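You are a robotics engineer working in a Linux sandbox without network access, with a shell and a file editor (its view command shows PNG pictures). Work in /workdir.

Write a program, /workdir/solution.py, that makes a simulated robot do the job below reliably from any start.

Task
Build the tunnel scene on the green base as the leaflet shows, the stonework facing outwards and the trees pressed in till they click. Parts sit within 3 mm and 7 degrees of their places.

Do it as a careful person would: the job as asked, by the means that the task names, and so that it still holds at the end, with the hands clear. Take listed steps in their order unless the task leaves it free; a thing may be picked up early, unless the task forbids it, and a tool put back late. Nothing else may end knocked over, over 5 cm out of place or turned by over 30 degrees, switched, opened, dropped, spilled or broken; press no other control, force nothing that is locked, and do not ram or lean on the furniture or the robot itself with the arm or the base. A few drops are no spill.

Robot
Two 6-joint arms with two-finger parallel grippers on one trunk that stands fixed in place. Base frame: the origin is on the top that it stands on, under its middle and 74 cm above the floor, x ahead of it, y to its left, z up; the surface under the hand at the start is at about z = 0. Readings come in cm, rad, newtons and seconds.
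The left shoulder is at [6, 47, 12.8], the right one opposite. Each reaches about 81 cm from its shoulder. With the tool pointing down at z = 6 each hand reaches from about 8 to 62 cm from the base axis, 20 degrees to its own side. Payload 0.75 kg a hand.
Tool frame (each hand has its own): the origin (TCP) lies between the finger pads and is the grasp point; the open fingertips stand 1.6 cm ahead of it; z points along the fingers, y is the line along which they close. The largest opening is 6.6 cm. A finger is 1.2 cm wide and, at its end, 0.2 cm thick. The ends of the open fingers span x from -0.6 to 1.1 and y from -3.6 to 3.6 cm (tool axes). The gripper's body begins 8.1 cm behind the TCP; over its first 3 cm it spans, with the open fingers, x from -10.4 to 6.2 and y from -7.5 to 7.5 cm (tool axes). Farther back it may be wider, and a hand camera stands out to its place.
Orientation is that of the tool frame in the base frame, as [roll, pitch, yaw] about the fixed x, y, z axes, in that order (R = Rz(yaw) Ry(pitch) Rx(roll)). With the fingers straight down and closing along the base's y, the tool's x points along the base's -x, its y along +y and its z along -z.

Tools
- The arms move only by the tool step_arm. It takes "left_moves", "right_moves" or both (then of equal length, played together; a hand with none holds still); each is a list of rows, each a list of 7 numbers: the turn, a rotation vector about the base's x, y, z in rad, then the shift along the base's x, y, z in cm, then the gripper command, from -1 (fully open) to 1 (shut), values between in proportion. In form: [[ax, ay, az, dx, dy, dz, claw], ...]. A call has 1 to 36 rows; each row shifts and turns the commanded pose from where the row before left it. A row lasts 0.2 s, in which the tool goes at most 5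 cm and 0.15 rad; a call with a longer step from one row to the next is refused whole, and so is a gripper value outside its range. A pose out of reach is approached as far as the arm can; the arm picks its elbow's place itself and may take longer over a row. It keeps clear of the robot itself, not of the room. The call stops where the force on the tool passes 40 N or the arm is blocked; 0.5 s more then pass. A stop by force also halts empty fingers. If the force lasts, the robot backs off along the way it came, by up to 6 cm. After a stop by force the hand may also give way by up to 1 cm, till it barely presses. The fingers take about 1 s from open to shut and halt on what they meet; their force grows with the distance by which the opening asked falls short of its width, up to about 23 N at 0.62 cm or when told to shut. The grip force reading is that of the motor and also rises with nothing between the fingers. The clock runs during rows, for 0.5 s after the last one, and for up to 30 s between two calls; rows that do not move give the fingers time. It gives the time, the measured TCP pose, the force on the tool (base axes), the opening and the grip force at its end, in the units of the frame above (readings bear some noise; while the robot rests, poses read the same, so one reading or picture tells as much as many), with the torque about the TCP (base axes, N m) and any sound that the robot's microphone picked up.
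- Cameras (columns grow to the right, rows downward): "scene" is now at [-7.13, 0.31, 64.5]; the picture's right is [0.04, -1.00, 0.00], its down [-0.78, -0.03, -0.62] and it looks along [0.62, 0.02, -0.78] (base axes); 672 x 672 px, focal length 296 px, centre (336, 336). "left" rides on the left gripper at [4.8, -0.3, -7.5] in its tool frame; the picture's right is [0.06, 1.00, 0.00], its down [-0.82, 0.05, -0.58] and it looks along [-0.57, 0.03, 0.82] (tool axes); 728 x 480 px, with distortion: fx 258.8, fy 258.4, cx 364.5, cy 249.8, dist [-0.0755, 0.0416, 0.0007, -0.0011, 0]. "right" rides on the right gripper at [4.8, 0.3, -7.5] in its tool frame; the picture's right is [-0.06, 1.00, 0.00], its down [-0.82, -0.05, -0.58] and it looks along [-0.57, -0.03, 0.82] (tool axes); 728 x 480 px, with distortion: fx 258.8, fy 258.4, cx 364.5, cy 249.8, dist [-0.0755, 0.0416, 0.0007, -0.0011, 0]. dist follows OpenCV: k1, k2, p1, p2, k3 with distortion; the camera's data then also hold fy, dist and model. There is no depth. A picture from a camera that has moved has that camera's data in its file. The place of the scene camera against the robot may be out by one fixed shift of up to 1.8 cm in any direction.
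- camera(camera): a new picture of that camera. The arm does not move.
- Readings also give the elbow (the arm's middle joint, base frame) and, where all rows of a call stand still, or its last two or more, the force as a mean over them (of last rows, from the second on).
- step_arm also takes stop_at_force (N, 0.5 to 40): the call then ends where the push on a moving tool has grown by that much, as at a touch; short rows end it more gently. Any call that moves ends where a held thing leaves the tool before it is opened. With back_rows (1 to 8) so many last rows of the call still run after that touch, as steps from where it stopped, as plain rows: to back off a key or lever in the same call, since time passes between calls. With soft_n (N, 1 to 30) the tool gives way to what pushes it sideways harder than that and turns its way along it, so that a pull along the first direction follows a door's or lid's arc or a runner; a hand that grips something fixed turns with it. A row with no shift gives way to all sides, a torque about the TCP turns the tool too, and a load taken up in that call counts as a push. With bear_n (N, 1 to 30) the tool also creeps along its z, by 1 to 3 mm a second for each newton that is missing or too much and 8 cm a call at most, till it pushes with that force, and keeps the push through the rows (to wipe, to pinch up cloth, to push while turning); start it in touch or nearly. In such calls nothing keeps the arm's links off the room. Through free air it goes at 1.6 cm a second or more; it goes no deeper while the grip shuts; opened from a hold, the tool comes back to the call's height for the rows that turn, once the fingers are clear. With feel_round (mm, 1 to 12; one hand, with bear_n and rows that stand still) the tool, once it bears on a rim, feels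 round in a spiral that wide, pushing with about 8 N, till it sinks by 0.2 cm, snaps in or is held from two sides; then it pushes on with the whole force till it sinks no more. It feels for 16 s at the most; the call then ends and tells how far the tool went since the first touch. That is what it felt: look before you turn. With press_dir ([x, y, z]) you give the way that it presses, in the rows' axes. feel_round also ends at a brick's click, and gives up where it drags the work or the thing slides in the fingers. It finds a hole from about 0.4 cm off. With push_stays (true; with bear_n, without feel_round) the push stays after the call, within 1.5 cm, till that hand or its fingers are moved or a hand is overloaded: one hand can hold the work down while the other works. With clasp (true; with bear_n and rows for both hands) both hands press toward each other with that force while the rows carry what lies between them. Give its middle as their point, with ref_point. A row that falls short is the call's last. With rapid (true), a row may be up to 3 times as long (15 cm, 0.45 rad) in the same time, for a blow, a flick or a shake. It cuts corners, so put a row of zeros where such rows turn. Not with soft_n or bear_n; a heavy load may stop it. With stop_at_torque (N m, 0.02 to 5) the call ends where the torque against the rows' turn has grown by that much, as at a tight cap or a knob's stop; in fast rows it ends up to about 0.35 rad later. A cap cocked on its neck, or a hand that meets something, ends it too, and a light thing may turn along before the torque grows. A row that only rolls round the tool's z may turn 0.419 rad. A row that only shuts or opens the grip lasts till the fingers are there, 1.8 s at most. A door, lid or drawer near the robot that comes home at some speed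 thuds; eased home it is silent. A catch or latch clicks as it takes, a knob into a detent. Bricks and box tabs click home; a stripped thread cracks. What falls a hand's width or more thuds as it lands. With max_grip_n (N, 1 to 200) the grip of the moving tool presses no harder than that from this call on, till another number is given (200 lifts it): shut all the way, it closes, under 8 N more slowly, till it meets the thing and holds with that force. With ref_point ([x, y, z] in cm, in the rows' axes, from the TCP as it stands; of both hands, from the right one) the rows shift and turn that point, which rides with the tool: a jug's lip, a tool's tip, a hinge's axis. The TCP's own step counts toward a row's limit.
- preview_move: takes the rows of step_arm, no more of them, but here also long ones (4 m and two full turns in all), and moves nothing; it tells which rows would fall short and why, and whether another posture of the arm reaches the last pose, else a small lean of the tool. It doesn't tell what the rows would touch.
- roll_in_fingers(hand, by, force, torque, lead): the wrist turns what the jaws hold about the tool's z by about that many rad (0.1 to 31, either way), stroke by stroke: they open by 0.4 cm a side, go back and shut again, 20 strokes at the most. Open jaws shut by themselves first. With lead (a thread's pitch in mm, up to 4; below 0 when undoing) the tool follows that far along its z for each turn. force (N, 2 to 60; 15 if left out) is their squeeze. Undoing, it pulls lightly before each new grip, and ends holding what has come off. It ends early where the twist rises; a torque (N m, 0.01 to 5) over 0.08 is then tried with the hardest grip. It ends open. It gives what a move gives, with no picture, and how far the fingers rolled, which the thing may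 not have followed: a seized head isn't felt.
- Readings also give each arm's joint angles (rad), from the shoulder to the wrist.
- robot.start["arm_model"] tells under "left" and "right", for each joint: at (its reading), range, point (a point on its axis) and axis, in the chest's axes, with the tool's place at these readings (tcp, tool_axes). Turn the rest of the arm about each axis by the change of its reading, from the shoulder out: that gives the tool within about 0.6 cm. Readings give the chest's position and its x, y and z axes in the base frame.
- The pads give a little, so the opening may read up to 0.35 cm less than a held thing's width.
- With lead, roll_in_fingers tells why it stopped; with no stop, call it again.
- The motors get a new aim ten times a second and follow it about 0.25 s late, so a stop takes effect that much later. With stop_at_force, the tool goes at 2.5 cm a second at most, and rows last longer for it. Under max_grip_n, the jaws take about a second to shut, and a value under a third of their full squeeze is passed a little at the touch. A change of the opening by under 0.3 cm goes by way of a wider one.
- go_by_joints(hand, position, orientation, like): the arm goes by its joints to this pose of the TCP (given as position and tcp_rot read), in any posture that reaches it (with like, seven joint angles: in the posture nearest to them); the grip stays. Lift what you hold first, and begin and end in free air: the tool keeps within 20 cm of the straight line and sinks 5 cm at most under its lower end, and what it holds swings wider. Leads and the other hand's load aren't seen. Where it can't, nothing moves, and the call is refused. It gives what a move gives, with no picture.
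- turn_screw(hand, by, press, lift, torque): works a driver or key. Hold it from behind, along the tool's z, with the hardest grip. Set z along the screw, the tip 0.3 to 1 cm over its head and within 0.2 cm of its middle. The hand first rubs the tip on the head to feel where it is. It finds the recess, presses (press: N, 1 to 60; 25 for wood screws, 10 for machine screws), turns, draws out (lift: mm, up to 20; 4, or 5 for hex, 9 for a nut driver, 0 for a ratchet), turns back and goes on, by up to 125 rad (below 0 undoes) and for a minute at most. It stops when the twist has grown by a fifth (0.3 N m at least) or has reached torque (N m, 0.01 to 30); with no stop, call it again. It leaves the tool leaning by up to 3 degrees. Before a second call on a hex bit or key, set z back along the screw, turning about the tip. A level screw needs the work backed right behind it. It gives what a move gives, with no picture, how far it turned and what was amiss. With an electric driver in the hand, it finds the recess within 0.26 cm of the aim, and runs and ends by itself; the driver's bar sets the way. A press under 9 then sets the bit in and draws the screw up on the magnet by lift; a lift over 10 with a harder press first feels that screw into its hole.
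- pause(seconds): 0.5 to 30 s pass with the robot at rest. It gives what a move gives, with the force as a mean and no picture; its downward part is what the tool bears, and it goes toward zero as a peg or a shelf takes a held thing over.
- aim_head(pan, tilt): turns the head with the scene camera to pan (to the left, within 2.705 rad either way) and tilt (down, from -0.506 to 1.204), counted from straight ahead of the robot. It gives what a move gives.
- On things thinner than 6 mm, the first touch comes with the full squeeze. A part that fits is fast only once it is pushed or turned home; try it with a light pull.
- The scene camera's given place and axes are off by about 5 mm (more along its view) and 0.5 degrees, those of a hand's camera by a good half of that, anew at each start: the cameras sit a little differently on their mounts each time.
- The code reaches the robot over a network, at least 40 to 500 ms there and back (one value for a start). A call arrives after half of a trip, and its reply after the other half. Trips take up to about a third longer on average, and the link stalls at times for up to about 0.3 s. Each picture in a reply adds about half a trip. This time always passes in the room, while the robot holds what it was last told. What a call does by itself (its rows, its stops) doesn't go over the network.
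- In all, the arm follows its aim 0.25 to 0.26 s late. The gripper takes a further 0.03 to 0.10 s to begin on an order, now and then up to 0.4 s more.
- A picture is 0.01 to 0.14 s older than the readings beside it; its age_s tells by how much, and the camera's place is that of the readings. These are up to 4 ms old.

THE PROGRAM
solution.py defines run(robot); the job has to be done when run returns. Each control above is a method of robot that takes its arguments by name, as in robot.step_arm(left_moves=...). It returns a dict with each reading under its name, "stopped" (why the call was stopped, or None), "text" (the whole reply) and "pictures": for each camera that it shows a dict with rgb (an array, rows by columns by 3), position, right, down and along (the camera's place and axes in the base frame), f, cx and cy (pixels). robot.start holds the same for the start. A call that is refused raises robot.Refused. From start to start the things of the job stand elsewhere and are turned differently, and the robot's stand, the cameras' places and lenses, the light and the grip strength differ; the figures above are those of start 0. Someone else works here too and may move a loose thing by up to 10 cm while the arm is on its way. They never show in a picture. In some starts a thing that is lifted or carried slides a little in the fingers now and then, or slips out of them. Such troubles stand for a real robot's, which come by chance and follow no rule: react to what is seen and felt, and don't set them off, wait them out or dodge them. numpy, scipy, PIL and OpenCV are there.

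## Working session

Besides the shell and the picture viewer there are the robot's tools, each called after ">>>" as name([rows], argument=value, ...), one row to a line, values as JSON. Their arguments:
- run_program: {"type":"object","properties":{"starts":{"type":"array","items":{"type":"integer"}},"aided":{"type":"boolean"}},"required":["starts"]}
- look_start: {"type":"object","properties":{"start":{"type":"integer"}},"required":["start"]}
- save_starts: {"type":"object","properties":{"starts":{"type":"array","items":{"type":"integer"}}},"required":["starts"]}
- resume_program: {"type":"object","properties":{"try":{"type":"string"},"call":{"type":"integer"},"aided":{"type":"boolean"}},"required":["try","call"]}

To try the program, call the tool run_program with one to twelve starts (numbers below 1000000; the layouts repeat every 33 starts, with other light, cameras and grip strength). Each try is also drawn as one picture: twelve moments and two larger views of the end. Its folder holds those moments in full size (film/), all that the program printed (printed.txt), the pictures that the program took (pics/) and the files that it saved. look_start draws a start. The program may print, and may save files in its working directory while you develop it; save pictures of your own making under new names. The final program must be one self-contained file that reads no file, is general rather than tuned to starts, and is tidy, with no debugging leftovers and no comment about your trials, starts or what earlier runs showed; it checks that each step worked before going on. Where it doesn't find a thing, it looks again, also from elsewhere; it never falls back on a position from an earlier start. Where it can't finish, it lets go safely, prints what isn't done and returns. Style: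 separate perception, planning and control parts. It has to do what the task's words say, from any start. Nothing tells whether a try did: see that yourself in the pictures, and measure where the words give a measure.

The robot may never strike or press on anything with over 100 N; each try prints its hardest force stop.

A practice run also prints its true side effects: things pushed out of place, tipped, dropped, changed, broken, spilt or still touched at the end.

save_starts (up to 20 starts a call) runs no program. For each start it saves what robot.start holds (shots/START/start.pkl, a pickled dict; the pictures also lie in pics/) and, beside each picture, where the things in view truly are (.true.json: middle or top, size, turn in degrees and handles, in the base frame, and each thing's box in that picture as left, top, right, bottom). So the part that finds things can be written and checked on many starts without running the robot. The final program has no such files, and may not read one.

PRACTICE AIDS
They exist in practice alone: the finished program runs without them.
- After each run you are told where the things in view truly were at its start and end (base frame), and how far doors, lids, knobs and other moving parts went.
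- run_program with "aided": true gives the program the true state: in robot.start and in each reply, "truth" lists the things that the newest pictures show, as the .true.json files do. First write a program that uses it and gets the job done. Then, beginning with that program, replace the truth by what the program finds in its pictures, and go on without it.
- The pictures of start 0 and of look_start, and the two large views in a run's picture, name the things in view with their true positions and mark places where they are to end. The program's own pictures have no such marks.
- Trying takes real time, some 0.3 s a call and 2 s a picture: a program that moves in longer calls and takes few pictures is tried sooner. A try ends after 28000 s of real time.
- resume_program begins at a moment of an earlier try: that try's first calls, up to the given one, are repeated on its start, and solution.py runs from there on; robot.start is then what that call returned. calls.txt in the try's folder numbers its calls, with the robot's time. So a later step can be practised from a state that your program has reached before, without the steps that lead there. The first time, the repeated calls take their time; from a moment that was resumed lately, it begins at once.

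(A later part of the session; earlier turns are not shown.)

```bash
cd /workdir; cat src/a_geometry.py src/b_kit.py src/c_body.py
```

```text
"""Builds the short tunnel scene with two arms.

Units are cm and rad. A pose is a 4 x 4 matrix. The file has six parts: geometry, the kit as
the leaflet shows it, the robot's body, perception, planning, and control with the job itself.
"""
import os
from collections import Counter
from contextlib import suppress
from dataclasses import dataclass, replace
from functools import cache
from itertools import islice, product

os.environ.setdefault("OPENBLAS_NUM_THREADS", "1")

import cv2
import numpy as np
from scipy.spatial import ConvexHull
from scipy.spatial.transform import Rotation

cv2.setNumThreads(1)

# ======================================================================================
# Geometry
# ======================================================================================

X, Y, Z = np.eye(3)
DEG = np.pi / 180
ORIGIN = np.eye(4)
RANDOM = np.random.default_rng(0)


def length(v):
    return np.linalg.norm(v, axis=-1)


def unit(v):
    return v / np.maximum(length(v), 1e-12)[..., None]


def turn(rotvec):
    return Rotation.from_rotvec(np.reshape(rotvec, (-1, 3))).as_matrix().reshape(np.shape(rotvec) + (3,))


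def rotvec(matrix):
    return Rotation.from_matrix(matrix).as_rotvec()


def swing(a, b):
    """The shortest rotation that takes the direction a to b."""
    return turn(unit(np.cross(a, b)) * np.arctan2(length(np.cross(a, b)), a @ b))


def pose(position=(0, 0, 0), rotation=np.eye(3)):
    """One pose, or a stack of them where positions or rotations come in a stack."""
    T = np.zeros(np.broadcast_shapes(np.shape(position)[:-1], rotation.shape[:-2]) + (4, 4))
    T[..., :3, :3], T[..., :3, 3], T[..., 3, 3] = rotation, position, 1
    return T


def flat_pose(x, y, z=0.0, yaw=0.0):
    return pose((x, y, z), turn(yaw * Z))


def inverse(T):
    back = np.swapaxes(T[..., :3, :3], -1, -2)
    return pose(-(back @ T[..., :3, 3:])[..., 0], back)


def apply(T, points):
    """The points carried by a pose, or by each of a stack of poses."""
    moved = np.asarray(points) @ np.swapaxes(T[..., :3, :3], -1, -2)
    return moved + (T[..., None, :3, 3] if np.ndim(points) > 1 else T[..., :3, 3])


def shifted(T, shift):
    return pose(T[..., :3, 3] + shift, T[..., :3, :3])


def nudged(T, step):
    """T shifted by step[:3] and turned about its own origin by step[3:], both in outer axes."""
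    return pose(T[..., :3, 3] + step[..., :3], turn(step[..., 3:]) @ T[..., :3, :3])


def gap(A, B):
    """The step that nudges pose B onto pose A."""
    return np.concatenate([A[..., :3, 3] - B[..., :3, 3], rotvec((A @ inverse(B))[..., :3, :3])], -1)


def between(A, B, count):
    """So many poses on the straight way from A to B, ending with B."""
    return nudged(A, np.linspace(0, 1, count + 1)[1:, None] * gap(B, A))


def skew(v):
    return np.array([[0, -v[2], v[1]], [v[2], 0, -v[0]], [-v[1], v[0], 0]])


def grid(xs, ys, z):
    return np.stack(np.broadcast_arrays(xs[None, :], ys[:, None], z), -1)


def box(x, y, z):
    """Corners of a box; each side is (low, high), or a half width about zero."""
    x, y, z = ((-s, s) if np.isscalar(s) else s for s in (x, y, z))
    return np.array([(a, b, c) for a in x for b in y for c in z], float)


def prism(outline, axis, half):
    """Corners of a flat outline drawn out both ways along an axis."""
    return np.vstack([np.insert(np.array(outline, float), axis, s, axis=1) for s in (-half, half)])


def lathe(profile, centre=(0, 0), sides=12):
    """Corners of a round body with the given (radius, height) rings."""
    angles = np.arange(sides) * 2 * np.pi / sides
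    return np.array([(centre[0] + r * np.cos(a), centre[1] + r * np.sin(a), z)
                     for r, z in profile for a in angles])


def rectangle(x, y, half_x, half_y, z=0.0):
    return np.array([(x + a * half_x, y + b * half_y, z) for a, b in ((-1, -1), (1, -1), (1, 1), (-1, 1))])


class Shape:
    """A rigid body made of convex pieces, each (material, corners).

    Marks are level outlines on its top, each (material that lies around it, corners).
    """

    def __init__(self, pieces, marks=(), spacing=0.25):
        self.materials = np.array([material for material, _ in pieces])
        self.corners = np.vstack([corners for _, corners in pieces])
        hulls = [ConvexHull(corners) for _, corners in pieces]
        planes = [np.unique(hull.equations.round(6), axis=0) for hull in hulls]
        self.planes = np.vstack(planes).astype(np.float32)
        self.first_plane = np.cumsum([0] + [len(p) for p in planes[:-1]])
        self.middle, self.half = (self.corners.min(0) + self.corners.max(0)) / 2, np.ptp(self.corners, axis=0) / 2
        self.radius = length(self.corners - self.middle).max()
        self.hulls, self.marks = hulls, marks
        self._sample_edges(hulls, marks, spacing)
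        probes = np.vstack([self.corners, self.points[~self.marked]])
        self.probes = probes[np.unique(np.round(probes / spacing), axis=0, return_index=True)[1]]

    def _sample_edges(self, hulls, marks, spacing):
        """Spreads points along all edges, each with its direction, its two faces and its material."""
        edges = []
        for piece, hull in enumerate(hulls):
            for face, neighbours in enumerate(hull.neighbors):
                for k, other in enumerate(neighbours):
                    left, right = hull.equations[face, :3], hull.equations[other, :3]
                    if other > face and left @ right < 0.9995:
                        a, b = hull.points[np.delete(hull.simplices[face], k)]
                        ends = (a, b) if np.cross(left, right) @ (b - a) > 0 else (b, a)
                        edges.append((*ends, left, right, self.materials[piece], piece))
        for material, corners in marks:
            edges += [(corners[k], corners[k - 1], Z, Z, material, -1) for k in range(len(corners))]
        a, b, left, right, material, piece = (np.array(column) for column in zip(*edges))
        lengths = length(b - a)
        counts = np.maximum(1, np.round(lengths / spacing)).astype(int)
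        edge = np.repeat(np.arange(len(edges)), counts)
        points = a[edge] + np.concatenate([(np.arange(n) + 0.5) / n for n in counts])[:, None] * (b - a)[edge]
        tangents, left, right, piece = unit(b - a)[edge], left[edge], right[edge], piece[edge]
        others = (np.arange(len(hulls)) != piece[:, None]) & (piece[:, None] >= 0)

        def buried(offsets):
            return ((self.piece_distances(points + offsets) < 0) & others).any(1)

        # Where a face lies against another piece, the surface runs on like its mirror image.
        left_joined = buried(0.012 * left - 0.04 * np.cross(tangents, left))[:, None]
        right_joined = buried(0.012 * right + 0.04 * np.cross(tangents, right))[:, None]
        overlap = 2 * np.vecdot(left, right)[:, None]
        left, right = np.where(left_joined, right - overlap * left, left), np.where(right_joined, left - overlap * right, right)
        keep = ~(buried(0.04 * np.cross(tangents, left) - 0.012 * left) | buried(0.01 * unit(left + right))
                 | buried(-0.04 * np.cross(tangents, right) - 0.012 * right))
        self.points, self.tangents, self.left, self.right = points[keep], tangents[keep], left[keep], right[keep]
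        self.material, self.marked = material[edge][keep], piece[keep] < 0
        self.lengths = (lengths / counts)[edge][keep]
        self.sharp = np.vecdot(self.left, self.right) < 0.7

    def piece_distances(self, points):
        heights = np.asarray(points, np.float32) @ self.planes[:, :3].T + self.planes[:, 3]
        return np.maximum.reduceat(heights, self.first_plane, axis=-1)

    def distance(self, points):
        """Signed distance of points from the surface; near corners it errs on the low side."""
        return self.piece_distances(points).min(-1)

    def on_marked_top(self, points):
        """Which points lie on the material that the marks bound."""
        inside = np.zeros(len(points), bool)
        for _, corners in self.marks:
            sides = np.cross(corners - np.roll(corners, 1, 0), Z)
            heights = points @ sides.T - (corners * sides).sum(1)
            inside ^= (heights > 0).all(1) | (heights < 0).all(1)
        return inside & (abs(points[:, 2] - corners[0, 2]) < 0.02)

    def cast(self, eye, rays):
        """For rays from one point: the multiple of each at which it enters (inf: never), and the material."""
        reach, material = np.full(len(rays), np.inf), np.full(len(rays), -1)
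        toward = self.middle - eye
        near = np.flatnonzero(toward @ toward - np.maximum(rays @ toward, 0) ** 2 / (rays ** 2 @ np.ones(3))
                              < self.radius ** 2)
        with np.errstate(divide="ignore", invalid="ignore"):
            height = (self.planes[:, :3] @ eye + self.planes[:, 3]).astype(np.float32)[:, None]
            for start in range(0, len(near), 2000):
                chosen = near[start:start + 2000]
                climb = self.planes[:, :3] @ rays[chosen].T.astype(np.float32)
                crossing = -height / climb
                enter = np.maximum.reduceat(np.where(climb < 0, crossing, 0), self.first_plane)
                leave = np.minimum.reduceat(np.where(climb >= 0, crossing, np.inf), self.first_plane)
                enter[~(enter < leave)] = np.inf
                reach[chosen], material[chosen] = enter.min(0), self.materials[enter.argmin(0)]
        hit = np.flatnonzero(np.isfinite(reach))
        if self.marks:
            material[hit[self.on_marked_top(eye + reach[hit, None] * rays[hit])]] = self.marks[0][0]
        return reach, np.where(np.isfinite(reach), material, -1)


def cast(solids, eye, rays):
    """The multiple of each ray at which it first meets one of the (shape, pose) pairs, and the material there."""
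    reach, material = np.full(len(rays), np.inf), np.full(len(rays), -1)
    for shape, T in solids:
        hit, found = shape.cast((eye - T[:3, 3]) @ T[:3, :3], rays @ T[:3, :3])
        material = np.where(hit < reach, found, material)
        reach = np.minimum(hit, reach)
    return reach, material


def clearance(links, solids, enough, hopeless=-np.inf):
    """How far some (shape, stack of poses) pairs keep from the solids at each of their poses, up to `enough`.

    A distance that is known to be below `hopeless` isn't worked out any further.
    """
    least = np.full(len(links[0][1]), float(enough))

    def boxes_meet(outer, inner, relative):
        extents = abs(relative[..., :3, :3]) @ inner.half + outer.half + enough
        return (abs(apply(relative, inner.middle) - outer.middle) < extents).all(-1)

    def probe(outer, inner, relative, rows):
        points = relative[:, :3, :3] @ inner.probes.T + relative[:, :3, 3:]
        row, column = np.nonzero((abs(points - outer.middle[:, None]) < outer.half[:, None] + enough).all(1))
        np.minimum.at(least, rows[row], outer.distance(points[row, :, column]))

    middles, radii = np.reshape([apply(T, other.middle) for other, T in solids], (-1, 3)), [o.radius for o, _ in solids]
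    for shape, poses in links:
        close = length(apply(poses, shape.middle)[:, None] - middles) - radii < shape.radius + enough
        for k in np.flatnonzero(close.any(0)):
            other, T = solids[k]
            there, back = inverse(T) @ poses, inverse(poses) @ T
            near = np.flatnonzero((least > hopeless) & boxes_meet(other, shape, there) & boxes_meet(shape, other, back))
            for start in range(0, len(near), 40):
                rows = near[start:start + 40]
                probe(other, shape, there[rows], rows)
                probe(shape, other, back[rows], rows)
    return least


# ======================================================================================
# The kit, as the leaflet shows it
# ======================================================================================
# World frame: fixed to the work board, with its origin where the middle of the base's top
# belongs; x runs to the right, y to the back, z up. A seated part has z = 0 on the base's top.

WOOD, MAT, GRASS, STONE, TURF, LEAF, BARK, BRICK, SLATE, CREAM, ROBOT, MOTLEY = range(12)
TABLE_TOP, MAT_TOP, RACK_TOP, BATTEN_TOP = -3.3, -2.2, -1.0, -1.5
TAB, CHAMFER = 0.8, 0.25  # the depth of a slot, and of the funnel at its mouth
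LEAN = 8 * DEG  # how far a portal or wall can tip in its slot
BED_DEPTH, HUT_DEPTH = 0.3, 0.3
HUT_PLACE = (10.5, -6.2)
TREE_HOLES = ((12.0, 7.8), (-11.5, 7.5), (-10.5, -7.0))
SIDES = (1, -1)


def arch(material, outer, inner, axis, half):
    """The convex pieces of an arch whose right half lies between two lines of points."""
    return [(material, prism(np.array([outer[k], outer[k + 1], inner[k + 1], inner[k]]) * (side, 1), axis, half))
            for side in SIDES for k in range(len(outer) - 1)]


def base_shape():
    cuts = [rectangle(0, 0, 14.9, 2.7), rectangle(*HUT_PLACE, 1.7, 1.3), rectangle(0, 0, 15.1, 11)[::-1]]
    cuts += [lathe([(0.43, 0)], hole) for hole in TREE_HOLES]
    for y in SIDES:
        cuts += [rectangle(0, 4.25 * y, 2.2, 0.6), rectangle(0, 7.7 * y, 2.2, 2.0)]
        for x in SIDES:
            cuts += [rectangle(3.4 * x, 4.0 * y, 0.425, 0.8), rectangle(3.4 * x, 7.58 * y, 0.425, 2.0)]
    return Shape([(WOOD, box(15.1, 11, (MAT_TOP, 0)))], [(GRASS, cut) for cut in cuts], spacing=0.4)


def board_shape():
    pieces = [(WOOD, box(33, (-18.6, 11.4), (TABLE_TOP, MAT_TOP))),
              (WOOD, box((-32.25, -17), (-16.1, 11), (MAT_TOP, RACK_TOP)))]
    pieces += [(WOOD, box(0.4, 2.5, (MAT_TOP, BATTEN_TOP)) + (x, -15.9, 0)) for x in (-4.5, 4.5, 19.5, 28.5)]
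    return Shape(pieces, [(MAT, rectangle(0, -3.6, 33, 15, MAT_TOP)[::-1])], spacing=0.8)


def track_shape():
    sleepers = [(STONE, box(7.2, 0.82, (0.66, 0.78)) + (0, 1.27 * side, 0)) for side in SIDES]
    return Shape([(STONE, box(7.25, 2.49, (0, 0.66)))] + sleepers, spacing=0.3)


def portal_shape():
    outer = [(4.65, 0), (4.65, 3.3), (4.65, 6.2), (2.2, 6.2), (0, 6.2)]
    inner = [(3.2, 0), (3.7, 3.3), (3.45, 4.15), (2.2, 4.95), (0, 5.25)]
    tabs = [(STONE, box(0.6, 0.22, (-TAB, 0)) + (4 * side, 0, 0)) for side in SIDES]
    return Shape(arch(STONE, outer, inner, 1, 0.3) + tabs + [(STONE, box(2.2, 0.3, (6.2, 6.8)))])


def wall_shape(high_end):
    pieces = [box((-2.8, -2.05), 0.3, (0, 1.1)), box(1.8, 0.22, (-TAB, 0)),
              prism([(-2.05, 0), (-2.05, 1.1), (2.25, 3.8), (2.8, 3.8), (2.8, 0)], 1, 0.3)]
    return Shape([(STONE, corners * (high_end, 1, 1)) for corners in pieces], spacing=0.2)


def hill_shape():
    outer = [(4.8, 0), (4.8, 4.8), (4.66, 6.0), (4.05, 7.16), (2.95, 8.05), (1.54, 8.6), (0, 8.77)]
    inner = [(3.88, 0), (3.88, 3.3), (3.56, 3.87), (3.07, 4.41), (2.27, 4.89), (1.21, 5.22), (0, 5.34)]
    tabs = [(TURF, box(2, 0.4, (-TAB, 0)) + (0, 4.25 * side, 0)) for side in SIDES]
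    bushes = [(LEAF, lathe([(0.55, -0.05), (0.3, 0.28)], sides=6) @ turn(-0.2 * y * X).T + (x, y, z))
              for x, y, z in ((1.6, -3.6, 7.55), (-1.45, -2.8, 8.1), (0.2, -0.9, 8.67), (-1.2, 2.3, 8.3), (1.4, 3.3, 7.8))]
    return Shape(arch(TURF, outer, inner, 0, 2.88) + tabs + bushes, spacing=0.3)


def slope_shape():
    wedge = prism([(-2.8, 0), (-2.8, 0.76), (1.49, 3.83), (2.8, 4.47), (2.8, 0)], 0, 2.88)
    rock = lathe([(0.67, 2.0), (1.29, 3.4), (1.36, 4.5), (1.0, 5.6), (0.47, 6.25)], sides=10) * (1, 0.8, 1)
    return Shape([(TURF, wedge), (TURF, box(2, 1.8, (-TAB, 0))), (STONE, rock - 0.2 * Y)])


def hut_shape():
    return Shape([(BRICK, box(1.5, 1.1, (0, 1.9))), (SLATE, prism([(-1.2, 1.9), (1.2, 1.9), (0, 2.7)], 0, 1.6)),
                  (BRICK, box((0.92, 1.3), (0.3, 0.68), (2.1, 3.1))),
                  (CREAM, box((-1.15, -0.4), (-1.12, -1.0), (0.05, 1.5)))], spacing=0.15)


def tree_shape():
    crown = [(0.4, 1.35), (0.93, 2.0), (1.25, 2.8), (1.33, 3.8), (1.24, 4.8), (0.92, 5.6), (0.3, 6.2)]
    return Shape([(BARK, lathe([(0.25, -TAB), (0.25, 1.5)], sides=10)), (LEAF, lathe(crown)),
                  (BARK, lathe([(0.67, -0.03), (0.66, 0.1), (0.26, 0.5)], sides=10))], spacing=0.15)


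BASE, BOARD = base_shape(), board_shape()
TABLE = Shape([(WOOD, box(72, (-45, 33), (TABLE_TOP - 10, TABLE_TOP)))], spacing=100)
CABLES = Shape([(MOTLEY, box((-73, -59.5), (-40, 31), (TABLE_TOP, TABLE_TOP + 2)))], spacing=100)
ROOM_WALLS = [Shape([(MOTLEY, box(x, y, (-10, 60)))], spacing=100)
              for x, y in (((-90, -73), 60), ((71.5, 90), 60), (90, (33, 50)))]
LEAFLET = Shape([(MOTLEY, prism([(14.9, TABLE_TOP), (35.8, 21.2), (45, TABLE_TOP)], 0, 23))], spacing=3)


@dataclass(eq=False)
class Grip:
    """A way to hold a part: the point between the pads, the line along which they close and the width there."""
    point: tuple
    axis: np.ndarray
    width: float
    cost: float = 0.0
    beyond: float = 0.25  # how far the fingertips reach past the point
    flat: bool = True  # whether the pads lie on flat faces, which holds the part square to them


@dataclass(eq=False)
class Kind:
    """One sort of part."""
    name: str
    shape: Shape
    seats: list  # its poses on the base, in the order in which they are filled
    depth: float  # how far it sinks into a seat
    way_in: list  # the offsets from a seat, in its own axes, through which it comes down to the seat's mouth
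    grips: list
    rests: list  # those of its axes that may point up when it is put down on a flat place
    perches: list = ()  # its poses in the rack or on the battens
    symmetry: int = 1  # in how many turns about its z it is the same
    pattern: tuple = None  # points on its patterned face, and the way through to the plain face
    clicks: bool = False


def track_kind():
    return Kind("track", track_shape(), [flat_pose(-7.45 * side, 0, -BED_DEPTH) for side in SIDES], BED_DEPTH,
                way_in=[(0, 0, 2.0), (0, 0, BED_DEPTH)],
                grips=[Grip((x, 0, 0.35), Y, 4.98, abs(x)) for x in (0, -1.5, 1.5)],
                rests=[Z], perches=[flat_pose(x, -15.9, BATTEN_TOP) for x in (0, 24)], symmetry=2,
                pattern=(grid(np.arange(-6.5, 6.6, 0.23), np.array([-1.6, -1.2, 1.2, 1.6]), 0.78), -0.78 * Z))


def portal_kind():
    places = [(0, 5.8, 0)] + [(x * side, z, cost) for side in SIDES for x, z, cost in ((1.4, 5.7, 1), (3.6, 5.2, 3))]
    face = [(x, -0.3, z) for x in np.arange(-4, 4.1, 0.25) for z in (5.55, 5.85)]
    face += [(4.15 * side, -0.3, z) for z in np.arange(1, 5.4, 0.2) for side in SIDES]
    return Kind("portal", portal_shape(), [flat_pose(3.4 * side, 0, 0, 90 * DEG * side) for side in SIDES], TAB,
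                way_in=[(0, 0, 2.6), (0, 0, TAB)],
                grips=[Grip((x, 0, z), Y, 0.6, cost) for x, z, cost in places]
                + [Grip((4.15 * side, 0, 3.0), X, 1.0, 5, beyond=0.0, flat=False) for side in SIDES],
                rests=[Y, -Y], perches=[flat_pose(-24.5, y, RACK_TOP, yaw) for y in (3.9, 8.9) for yaw in (0, np.pi)],
                pattern=(np.array(face), 0.6 * Y))


def wall_kind(name, high_end):
    places = (0.5, 1.4, 0), (-0.3, 1.2, 0.2), (-1.2, 0.95, 0.8), (1.5, 2.0, 0.8)
    face = [(x * high_end, -0.3, z) for x in np.arange(-1.6, 2.4, 0.25) for z in np.arange(0.5, 1.7 + 0.6 * x, 0.25)]
    return Kind(name, wall_shape(high_end),
                [flat_pose(-3.4 * high_end * side, 7.58 * side, 0, -90 * DEG * high_end * side) for side in SIDES], TAB,
                way_in=[(-0.9 * high_end, 0, 2.6), (-0.04 * high_end, 0, TAB)],
                grips=[Grip((x * high_end, 0, z), Y, 0.6, cost) for x, z, cost in places]
                + [Grip((0, 0, 0.7), X, 5.6, 5, beyond=0.0)],
                rests=[Y, -Y], pattern=(np.array(face), 0.6 * Y),
                perches=[flat_pose(x, y, RACK_TOP, yaw) for x, y, yaw in product((-28.5, -20.5), (-6.1, -1.1), (0, np.pi))])


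def hill_kind():
    grips = [Grip((0, 0, 7.55), X, 5.76)]
    for side in SIDES:
        grips += [Grip((0, 1.5 * side, 7.55), X, 5.76, 1.5), Grip((0, 3.7 * side, 5.4), X, 5.76, 3),
                  Grip((1.6 * side, 0, 7.05), Z, 3.5, 5, flat=False)]
        grips += [Grip((2.1 * side, y, 1.6), Y, 0.92, 5) for y in (-4.34, 4.34)]
    return Kind("hill", hill_shape(), [flat_pose(0, 0)], TAB, way_in=[(0, 0, 8.6), (0, 0, 6.2), (0, 0, TAB)],
                grips=grips, rests=[Z, X, -X, Y, -Y])


def slope_kind():
    rock = [Grip((0, -0.2, 4.5), turn(yaw * Z) @ X, 2.3, 0.5 * np.sin(yaw), beyond=0.7, flat=False)
            for yaw in np.arange(8) * np.pi / 8]
    return Kind("slope", slope_shape(), [flat_pose(0, 7.7, 0, np.pi), flat_pose(0, -7.7)], TAB,
                way_in=[(0, -1.0, 5.6), (0, -0.7, 3.7), (0, -0.04, TAB)],
                grips=rock + [Grip((0, 0.8, 1.8), X, 5.76, 1)], rests=[Z, X, -X, -Y])


def hut_kind():
    return Kind("hut", hut_shape(), [flat_pose(*HUT_PLACE, -HUT_DEPTH)], HUT_DEPTH,
                way_in=[(0, 0, 2.0), (0, 0, HUT_DEPTH)],
                grips=[Grip((0, 0, 1.2), X, 3.05), Grip((0, 0, 1.2), Y, 2.3, 1)], rests=[Z, X, -X, Y, -Y])


def tree_kind():
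    return Kind("tree", tree_shape(), [flat_pose(*hole) for hole in TREE_HOLES], TAB, way_in=[(0, 0, 2.6), (0, 0, TAB)],
                grips=[Grip((0, 0, 3.8), X, 2.55, beyond=0.9, flat=False)], rests=[Y],
                perches=[flat_pose(x, -14, RACK_TOP) for x in (-30, -24.5, -19)], symmetry=24, clicks=True)


TRACK, PORTAL, HILL, SLOPE, HUT, TREE = track_kind(), portal_kind(), hill_kind(), slope_kind(), hut_kind(), tree_kind()
WALLS = wall_kind("right-hand wall", -1), wall_kind("left-hand wall", 1)
PLATES = (PORTAL, *WALLS)
STEPS = [(kind, kind.seats[k]) for kinds in ((TRACK,), (PORTAL,), WALLS, (HILL,), (SLOPE,), (HUT,), (TREE,))
         for k in range(len(kinds[0].seats)) for kind in kinds]


# ======================================================================================
# The robot's body
# ======================================================================================

HANDS = ("left", "right")
SHOULDER = {"left": pose((6, 47, 12.8)), "right": pose((6, -47, 12.8))}
CAMERA_MOUNT = {"left": pose((4.75, -0.29, -7.515), turn((-0.4900, -0.4616, 1.4595))),
                "right": pose((4.75, 0.29, -7.515), turn((-0.4690, -0.4978, 1.5744)))}
ELBOW, FOREARM, WRIST_TO_TCP = np.array([5.955, 0, 30.005]), 30.0, 19.976
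JOINT_LOW = np.array([-2.9, -0.9, 0.42, -2.6, 0.25, -3.05])
JOINT_HIGH = np.array([2.9, 1.2, 3.05, 2.6, 2.19, 3.05])
WIDE_OPEN, SHUT = 6.6, 0.2
PAD_X, FINGERTIP = 0.32, 1.63


def spin(axis, angles):
    """Rotation matrices about a fixed unit axis, one for each angle."""
    angles, K = np.asarray(angles)[..., None, None], skew(axis)
    return np.eye(3) + np.sin(angles) * K + (1 - np.cos(angles)) * (K @ K)


def link_poses(q):
    """Upper arm, forearm and tool as seen from the shoulder, for one set of joint angles or many."""
    upper = spin(Z, q[..., 0]) @ spin(Y, q[..., 1])
    fore = upper @ spin(Y, q[..., 2]) @ spin(Z, q[..., 3])
    tool = fore @ spin(Y, q[..., 4]) @ spin(Z, q[..., 5])
    elbow = upper @ ELBOW
    tcp = elbow + FOREARM * fore[..., 2] + WRIST_TO_TCP * tool[..., 2]
    return pose(0 * elbow, upper), pose(elbow, fore), pose(tcp, tool)


def tool_pose(q):
    return link_poses(q)[2]


def joint_angles(T, least_elbow=0.0):
    """Joint angles for tool poses as seen from the shoulder; a far pose is neared as the elbow allows."""
    wrist = T[..., :3, 3] - WRIST_TO_TCP * T[..., :3, 2]
    upper, crook = length(ELBOW), np.arctan2(ELBOW[0], ELBOW[2])
    bend = np.arccos(np.clip(((wrist ** 2).sum(-1) - upper ** 2 - FOREARM ** 2) / (2 * upper * FOREARM), -1, 1))
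    bend = np.maximum(bend, least_elbow - crook)
    waist = np.arctan2(wrist[..., 1], wrist[..., 0])
    shoulder = (np.arctan2(np.hypot(wrist[..., 0], wrist[..., 1]), wrist[..., 2]) - crook
                - np.arctan2(FOREARM * np.sin(bend), upper + FOREARM * np.cos(bend)))
    M = spin(Y, -shoulder - bend - crook) @ spin(Z, -waist) @ T[..., :3, :3]
    return np.stack([waist, shoulder, bend + crook, np.arctan2(M[..., 1, 2], M[..., 0, 2]),
                     np.arccos(np.clip(M[..., 2, 2], -1, 1)), np.arctan2(M[..., 2, 1], -M[..., 2, 0])], -1)


def within_limits(q, margin=0.0):
    """Whether the joints are within their ranges, and the upper arm doesn't lean out over the table's side."""
    leaning = np.maximum(np.sin(margin - q[..., 1]), 0) * np.sin(q[..., 0])
    return ((q > JOINT_LOW + margin) & (q < JOINT_HIGH - margin)).all(-1) & (-0.55 < leaning) & (leaning < 0.34)


def finger_shape(side):
    """A finger of the shut gripper, in tool axes."""
    blade = np.vstack([box((-0.18, 0.825), (0, 0.182), (FINGERTIP, FINGERTIP))[::2],
                       box((-2.093, 2.165), (0.464, 2.479), (-4.5, -4.5))[::2]])
    bulge = [(1.818 + 1.039 * np.cos(a), -5.216 + 1.039 * np.sin(a)) for a in np.radians([-80, -40, 0, 20, 40, 60])]
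    root = prism(bulge + [(1.965, -4.5), (-2.093, -4.5), (-2.3, -5.6), (-2.0, -6.3)], 1, 0.972) + 1.436 * Y
    slide = box((-2.6, 1.6), (0.4, 2.6), (-8, -6.2))
    return Shape([(ROBOT, corners * (1, side, 1)) for corners in (blade, root, slide)])


FINGERS = {side: finger_shape(side) for side in SIDES}
JAWS = Shape([(ROBOT, hull.points + side * WIDE_OPEN / 2 * Y) for side in SIDES for hull in FINGERS[side].hulls[:2]],
             spacing=0.2)
PALM = Shape([(ROBOT, box((-2.9, 1.6), 7.5, (-10.2, -6.6))), (ROBOT, box((1, 6.4), 1.3, (-9.8, -7.0))),
              (ROBOT, prism([(-2.5, -10.5), (-8.6, -8.0), (-12.3, -12), (-12.3, -13.5), (-8, -15), (-2.5, -15)], 1, 2.4)),
              (ROBOT, box((-4.2, 3.2), 2.8, (-16, -8))), (ROBOT, lathe([(4.6, -23.5), (4.6, -15)], sides=8))],
             spacing=1.0)
UPPER_ARM_SHAPE = Shape([(ROBOT, box(3, 3, (0, 33))), (ROBOT, box(3.5, 5.8, (-4, 8))),
                         (ROBOT, box((-3, 9.5), 5.2, (26, 33.5)))], spacing=2.0)
FOREARM_SHAPE = Shape([(ROBOT, lathe([(5.5, -3), (5.5, 5), (3.6, 9)], sides=8)),
                       (ROBOT, lathe([(3.8, 5), (3.8, 32)], sides=8))], spacing=2.0)
FOOT = Shape([(ROBOT, lathe([(11.05, -12.8), (11.05, -11.8)], sides=8) @ turn(np.pi / 8 * Z)),
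              (ROBOT, lathe([(7.0, -12), (6.8, -5.0)])), (ROBOT, lathe([(5.5, -5), (5.5, 2.5)])),
              (ROBOT, box((-20, 0), 5.5, (-12.8, -7.2)))], spacing=1.0)
MAST = Shape([(ROBOT, lathe([(5.2, 0), (5.2, 2), (4.0, 8.5)])),
              (ROBOT, np.vstack([lathe([(2, 4), (2, 10)], sides=8), lathe([(2, 66)], (-16.5, 0), sides=8)]))],
             spacing=1.0)


def hand_solids(T, opening):
    """The hand at one tool pose or many, as (shape, pose) pairs: two fingers, then the palm."""
    return [(FINGERS[side], T @ pose(side * opening / 2 * Y)) for side in SIDES] + [(PALM, T)]


def arm_solids(footing, q, opening):
    upper, fore, tool = (footing @ T for T in link_poses(q))
    return hand_solids(tool, opening) + [(FOREARM_SHAPE, fore), (UPPER_ARM_SHAPE, upper)]
```

```bash
cd /workdir; cat src/d_perception.py
```

```text
# ======================================================================================
# Perception: pictures and edge fitting
# ======================================================================================
# A tint is (log red/green, log blue/green, log brightness), counted from the colour of the mat.
# For each material: its mean tint, the spread of the tint, and how the hues drift with brightness.

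TINTS = {
    WOOD: ((0.18, -0.235, -0.15), (0.040, 0.040, 0.33), (-0.14, 0.11)),
    MAT: ((0.00, 0.00, -0.08), (0.016, 0.018, 0.33), (0.00, 0.01)),
    GRASS: ((-0.025, -0.50, -0.43), (0.036, 0.036, 0.26), (0.08, 0.10)),
    STONE: ((0.11, -0.07, -0.65), (0.032, 0.036, 0.42), (-0.05, 0.10)),
    TURF: ((0.085, -0.27, -0.85), (0.025, 0.038, 0.33), (-0.01, 0.05)),
    LEAF: ((-0.205, -0.72, -1.09), (0.052, 0.085, 0.30), (-0.08, 0.22)),
    BARK: ((0.215, -0.15, -1.10), (0.035, 0.042, 0.33), (-0.08, 0.09)),
    BRICK: ((0.32, -0.20, -1.30), (0.070, 0.055, 0.35), (-0.05, 0.08)),
    SLATE: ((0.035, 0.055, -0.80), (0.022, 0.030, 0.27), (-0.05, 0.08)),
    CREAM: ((0.11, -0.17, -0.45), (0.030, 0.035, 0.35), (-0.03, 0.05)),
    ROBOT: ((0.10, -0.08, -1.52), (0.050, 0.075, 0.45), (-0.03, 0.02)),
}
TINT_MEAN, TINT_SPREAD, TINT_DRIFT = (np.array(column, np.float32) for column in zip(*TINTS.values()))
PLAIN_WHITE = np.array([0.0, -0.04, 5.15], np.float32)


def tint_misfit(tints, material):
    """Squared distance of tints from a material's, in units of its spread."""
    off = tints - TINT_MEAN[material]
    off[..., :2] -= off[..., 2:] * TINT_DRIFT[material]
    return (off / TINT_SPREAD[material]) ** 2 @ np.ones(3, np.float32)


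class Picture:
    """One picture with its lens, its place in the world, and the robot's parts that may be in view."""

    def __init__(self, name, data):
        self.name = name
        self.light = cv2.GaussianBlur((data["rgb"].astype(np.float32) + 8) ** 2, (0, 0), 0.6)
        self.size = np.array(self.light.shape[1::-1])
        self.focal = np.array([data["f"], data.get("fy", data["f"])], float)
        self.centre = np.array([data["cx"], data["cy"]]) - 0.5
        self.distortion = np.array(data.get("dist", np.zeros(5)), float)
        self.reported = pose(data["position"], turn(rotvec(np.column_stack([data[k] for k in ("right", "down", "along")]))))
        self.pose, self.white, self.robot_solids = self.reported, PLAIN_WHITE, []

    @property
    def eye(self):
        return self.pose[:3, 3]

    def project(self, points):
        local = (points - self.eye) @ self.pose[:3, :3]
        x, y = np.clip(local[:, :2] / np.maximum(local[:, 2:], 1e-3), -9, 9).T
        k1, k2, p1, p2, k3 = self.distortion
        r = x * x + y * y
        gain = 1 + r * (k1 + r * (k2 + r * k3))
        bent = [x * gain + 2 * p1 * x * y + p2 * (r + 2 * x * x), y * gain + p1 * (r + 2 * y * y) + 2 * p2 * x * y]
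        return np.column_stack(bent) * self.focal + self.centre

    def frames(self, pixels, border=3):
        return ((pixels > border) & (pixels < self.size - 1 - border)).all(-1)

    def sample(self, pixels):
        """The light at a two-dimensional array of pixel positions."""
        return cv2.remap(self.light, pixels.astype(np.float32), None, cv2.INTER_LINEAR, borderMode=cv2.BORDER_REPLICATE)

    def tints(self, light):
        return np.log(light) @ np.float32([[3, 0, 1], [-3, -3, 1], [0, 3, 1]]) / 6 - self.white

    def sees(self, points, solids):
        """Which points lie in the picture with nothing before them."""
        rays = points - self.eye
        hit = cast(solids + self.robot_solids, self.eye, rays)[0]
        return self.frames(self.project(points)) & ((1 - hit) * length(rays) < 0.15)

    def outline(self, shape, T, solids):
        """The edge points of a shape that should show, and on which side of each its material lies.

        The side is 1 for the left, -1 for the right, and 0 for both, as at a crease.
        """
        eye = apply(inverse(T), self.eye)
        toward = eye - shape.points
        left, right = (toward * shape.left).sum(1) > 0, (toward * shape.right).sum(1) > 0
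        side = left.astype(int) - (right & ~shape.marked)
        index = np.flatnonzero((side != 0) | (left & shape.sharp & (shape.material != LEAF) & (shape.material != ROBOT)))
        index = index[self.frames(self.project(apply(T, shape.points[index])))]
        depth = length(toward[index])
        rays = -toward[index] @ T[:3, :3].T
        clear = (1 - shape.cast(eye, -toward[index])[0]) * depth < 0.05
        clear &= (1 - cast(solids, self.eye, rays)[0]) * depth < 0.12
        beside = unit(np.cross(rays, shape.tangents[index] @ T[:3, :3].T)) * depth[:, None] * 4 / self.focal[0]
        robot = [solid for solid in self.robot_solids if ROBOT not in shape.materials]
        clear &= (cast(robot, self.eye, np.vstack([rays + beside, rays - beside]))[0] > 1).reshape(2, -1).all(0)
        return index[clear], side[index[clear]]

    def match_edges(self, shape, T, index, side, reach):
        """Searches across each edge point, `reach` pixels either way, for the edge in the picture.

        Gives the pixels found, the edge normals, how good each find is, and each point's share of the outline.
        A close view counts in coarser pixels, since it shows more detail than the shapes have.
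        """
        points = apply(T, shape.points[index])
        pixels = self.project(points)
        zoom = np.maximum(self.focal[0] / 16 / length(points - self.eye), 1)[:, None]
        along = (self.project(points + 0.01 * shape.tangents[index] @ T[:3, :3].T) - pixels) * 100 / zoom
        share = np.minimum(length(along) * shape.lengths[index] / 4, 1) * np.where(side == 0, 0.5, 1)
        along = unit(along) * zoom
        outward = along @ [[0, 1], [-1, 0]] * np.where(side < 0, -1, 1)[:, None]
        step = 0.5 if reach <= 6 else 1.0
        flank = round(2 / step)
        offsets = step * np.arange(-round(reach / step) - flank, round(reach / step) + flank + 1)
        lines = pixels[:, None] + offsets[:, None] * outward[:, None]
        light = sum(self.sample(lines + k * along[:, None]) for k in (-1.4, 0, 1.4)) / 3
        slope = np.linalg.norm(np.gradient(light, step, axis=1), axis=2)
        tints = self.tints(light)
        likeness = 1 / (1 + tint_misfit(tints, shape.material[index, None]) / 12) ** 2
        inner, outer = likeness[:, :-2 * flank], likeness[:, 2 * flank:]
        before, here, after = (slope[:, flank + k:len(offsets) - flank + k] for k in (-1, 0, 1))
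        contrast = np.linalg.norm((tints[:, :-2 * flank] - tints[:, 2 * flank:]) * (2.5, 2.0, 1.0), axis=2)
        crispness = here / light[:, flank:-flank].mean(2)
        fitting = np.where(side[:, None] == 0, 0.15 + 0.6 * np.minimum(inner, outer),
                           0.1 + 0.3 * inner + 0.9 * np.sqrt(np.maximum(inner - outer, 0)))
        quality = (np.clip(contrast / 0.25 - 0.15, 0, 1) * crispness / (crispness + 0.15) * fitting
                   * ((here >= before) & (here > after)))
        offsets = offsets[flank:-flank]
        best = np.arange(len(index)), (quality * np.exp(-(offsets / reach) ** 2)).argmax(1)
        curve = np.minimum(before[best] - 2 * here[best] + after[best], -1e-6)
        offset = offsets[best[1]] + step * np.clip(0.5 * (before[best] - after[best]) / curve, -1, 1)
        return pixels + offset[:, None] * outward, outward / zoom ** 2, np.minimum(2 * quality[best], 1), share


class Fit:
    """The pose at which a shape's edges lie best on those in some pictures.

    It starts at `start` and is drawn toward `expected`, whose covariance is `spread`. Afterwards `spread` is
    the covariance of the result, `extent` tells how much outline was in view and `agreement` which share of
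    it was found.
    """

    def __init__(self, shape, pictures, solids, expected, spread, reaches, start=None):
        self.pose = expected if start is None else start
        stiffness = np.linalg.inv(spread)
        self.spread, self.agreement, self.extent = spread, 0.0, 0.0
        outlined = None
        for reach in reaches:
            if outlined is None or np.abs(gap(self.pose, outlined) * np.repeat([1, shape.radius], 3)).max() > 0.12:
                outlined = self.pose
                outlines = [(picture, *picture.outline(shape, self.pose, solids)) for picture in pictures]
            matches = [(picture, shape.points[index], *picture.match_edges(shape, self.pose, index, side, reach))
                       for picture, index, side in outlines if len(index)]
            for tolerance in np.maximum(reach * np.array([1.0, 0.6, 0.4]), 1.0):
                self._improve(matches, expected, stiffness, tolerance)
        self.trusted = self.agreement > 0.45 and self.extent > 20

    def _improve(self, matches, expected, stiffness, tolerance):
        """One step of robust least squares."""
        H, g = stiffness.copy(), stiffness @ gap(expected, self.pose)
        agreeing = self.extent = 0.0
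        for picture, points, found, normals, quality, share in matches:
            points = apply(self.pose, points)
            across = (picture.project((points + 1e-3 * np.eye(4, 3, -1)[:, None]).reshape(-1, 3)).reshape(4, -1, 2)
                      * normals).sum(2)
            by_shift = (across[1:] - across[0]).T * 1e3
            J = np.hstack([by_shift, np.cross(points - self.pose[:3, 3], by_shift)])
            miss = (found * normals).sum(1) - across[0]
            weight = quality * share / (1 + (miss / tolerance) ** 2) ** 2 / tolerance ** 2
            H += J.T @ (J * weight[:, None])
            g += J.T @ (weight * miss)
            agreeing += (np.minimum(2 * quality, 1) * share * np.exp(-(miss / 1.3) ** 2)).sum()
            self.extent += share.sum()
        self.spread = np.linalg.inv(H)
        self.pose = nudged(self.pose, self.spread @ g)
        self.agreement = agreeing / max(self.extent, 1)


def spread_of(shift, twist):
    """A pose covariance from standard deviations, each one number or one for each axis."""
    return np.diag(np.concatenate([np.ones(3) * shift, np.ones(3) * twist]) ** 2)


# ======================================================================================
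# Perception: where the robot and its cameras truly are
# ======================================================================================

def spot_base(picture, expected, reach, sweep, things=()):
    """Looks for the pattern of the base's top in a plan view around the expected pose; gives (pose, likeness)."""
    cell = 0.25
    xs, ys = np.arange(-66, 67) * cell, np.arange(-50, 51) * cell
    pattern = BASE.on_marked_top(grid(xs, ys, 0.0).reshape(-1, 3)).reshape(len(ys), -1).astype(np.float32) * 2 - 1
    pattern = cv2.GaussianBlur(pattern, (0, 0), 1.2)
    extra = round(reach / cell)
    span = np.arange(-72 - extra, 73 + extra) * cell
    points = apply(expected, grid(span, span, 0.0).reshape(-1, 3))
    tints = picture.tints(picture.sample(picture.project(points).reshape(len(span), -1, 2)))
    green = np.clip((-tints[..., 1] - 1.2 * tints[..., 0] - 0.3) / 0.12, -1, 1)
    green = (green * picture.sees(points, list(things)).reshape(green.shape)).astype(np.float32)
    middle, best = (len(span) - 1) / 2, (expected, -1.0)
    for yaw in np.arange(-sweep, sweep + 1e-6, 2 * DEG):
        upright = cv2.warpAffine(green, cv2.getRotationMatrix2D((middle, middle), yaw / DEG, 1), green.shape)
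        _, score, _, corner = cv2.minMaxLoc(cv2.matchTemplate(upright, pattern, cv2.TM_CCORR) / abs(pattern).sum())
        if score > best[1]:
            best = expected @ flat_pose(0, 0, 0, yaw) @ flat_pose(span[corner[0]] - xs[0], span[corner[1]] - ys[0]), score
    return best


class Calibration:
    """A Gaussian belief about the arms' joint errors and footings, the cameras' mounts and the base's place.

    Each arm also has a drift: a small further joint error that holds only near the present posture.
    """

    DRIFT = 0.0012
    FIRST = {"left": 0, "right": 24, "scene": 48, "base": 54}

    def __init__(self, stand):
        """`stand` is a rough pose of the robot's frame in the world."""
        self.stand = stand
        arm = ([0.025, 0.012, 0.015, 0.05, 0.05, 0.05] + [self.DRIFT] * 6
               + [1.6, 1.6, 0.2, 0.006, 0.006, 0.001] + [0.25] * 3 + [0.004] * 3)
        self.state = np.zeros(60)
        self.spread = np.diag(np.square(2 * arm + [1.2] * 3 + [0.012] * 3 + [0.3, 0.3, 0.005, 0.0003, 0.0003, 0.015]))
        self.postures = {}

    def _values(self, name, group, state):
        first = self.FIRST[name] + 6 * group
        return (self.state if state is None else state)[..., first:first + 6]

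    def joint_errors(self, hand, state=None):
        return self._values(hand, 0, state) + self._values(hand, 1, state)

    def footing(self, hand, state=None):
        return nudged(self.stand @ SHOULDER[hand], self._values(hand, 2, state))

    def trunk(self):
        return shifted(self.stand, np.mean([self._values(hand, 2, None)[:3] for hand in HANDS], 0))

    def base(self, state=None):
        return nudged(ORIGIN, self._values("base", 0, state))

    def tool(self, hand, q, state=None):
        """The true tool pose at the given joint readings."""
        return self.footing(hand, state) @ tool_pose(q + self.joint_errors(hand, state))

    def readings(self, hand, T, least_elbow=0.0):
        """The joint readings at which the tool truly has the given pose."""
        q = joint_angles(inverse(self.footing(hand)) @ T, least_elbow) - self.joint_errors(hand)
        return (q + np.pi) % (2 * np.pi) - np.pi

    def camera(self, picture, state=None):
        if picture.name == "scene":
            return nudged(self.stand @ picture.reported, self._values("scene", 0, state))
        mount = nudged(CAMERA_MOUNT[picture.name], self._values(picture.name, 3, state))
        return self.tool(picture.name, self.postures[picture.name], state) @ mount

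    def note_posture(self, picture):
        """Takes the joint readings from a hand camera's reported place; the drift fades with the way gone."""
        hand = picture.name
        q = joint_angles(inverse(SHOULDER[hand]) @ picture.reported @ inverse(CAMERA_MOUNT[hand]))
        keep = np.ones(60)
        self._values(hand, 1, keep)[:] = np.exp(-length(q - self.postures.get(hand, q)) - 0.02)
        self.state *= keep
        self.spread = self.spread * np.outer(keep, keep) + np.diag((1 - keep ** 2) * self.DRIFT ** 2)
        self.postures[hand] = q

    def loosen_base(self, shift):
        """Allows for the base having been pushed by about so much."""
        self.spread[54:, 54:] += spread_of((shift, shift, 0), (0, 0, shift / 12))

    def _apparent(self, picture, body):
        """Where a body seems to be from the picture's present place, and how that depends on the state."""
        states = self.state + 1e-5 * np.eye(61, 60, -1)
        poses = picture.pose @ inverse(self.camera(picture, states)) @ body(states)
        return poses[0], gap(poses[1:], poses[0]).T * 1e5

    def doubt(self, picture, body, points):
        """By how many pixels points of a body may lie off their expected places."""
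        T, J = self._apparent(picture, body)
        sizes, axes = np.linalg.eigh(J @ self.spread @ J.T)
        pixels = picture.project(apply(T, points))
        moved = picture.project(apply(nudged(T, (axes * np.sqrt(abs(sizes))).T), points).reshape(-1, 3))
        off = np.sqrt(((moved.reshape(6, -1, 2) - pixels) ** 2).sum((0, 2)))[picture.frames(pixels)]
        return np.median(off) if len(off) else 0.0

    def observe(self, picture, shape, body, solids, reaches, slack, start=None):
        """Fits a shape whose pose is body(state) and, if its edges agree, learns from the fit.

        `slack` is how far, in cm, a fit may err as a whole.
        """
        expected, J = self._apparent(picture, body)
        loose = spread_of(slack, slack / 15)
        before = J @ self.spread @ J.T + loose
        fit = Fit(shape, [picture], solids, expected, before, reaches, start)
        if fit.trusted:
            prior = self.state.copy()
            for _ in range(3):
                T, J = self._apparent(picture, body)
                total = J @ self.spread @ J.T + loose
                gain = self.spread @ J.T @ np.linalg.inv(total)
                self.state = prior + gain @ (gap(fit.pose, T) + J @ (self.state - prior))
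            after = np.linalg.inv(np.linalg.inv(fit.spread) - np.linalg.inv(before) + np.linalg.inv(total))
            self.spread = self.spread - gain @ (total - after) @ gain.T
            self.spread = (self.spread + self.spread.T) / 2
            picture.pose = self.camera(picture)
        return fit
```

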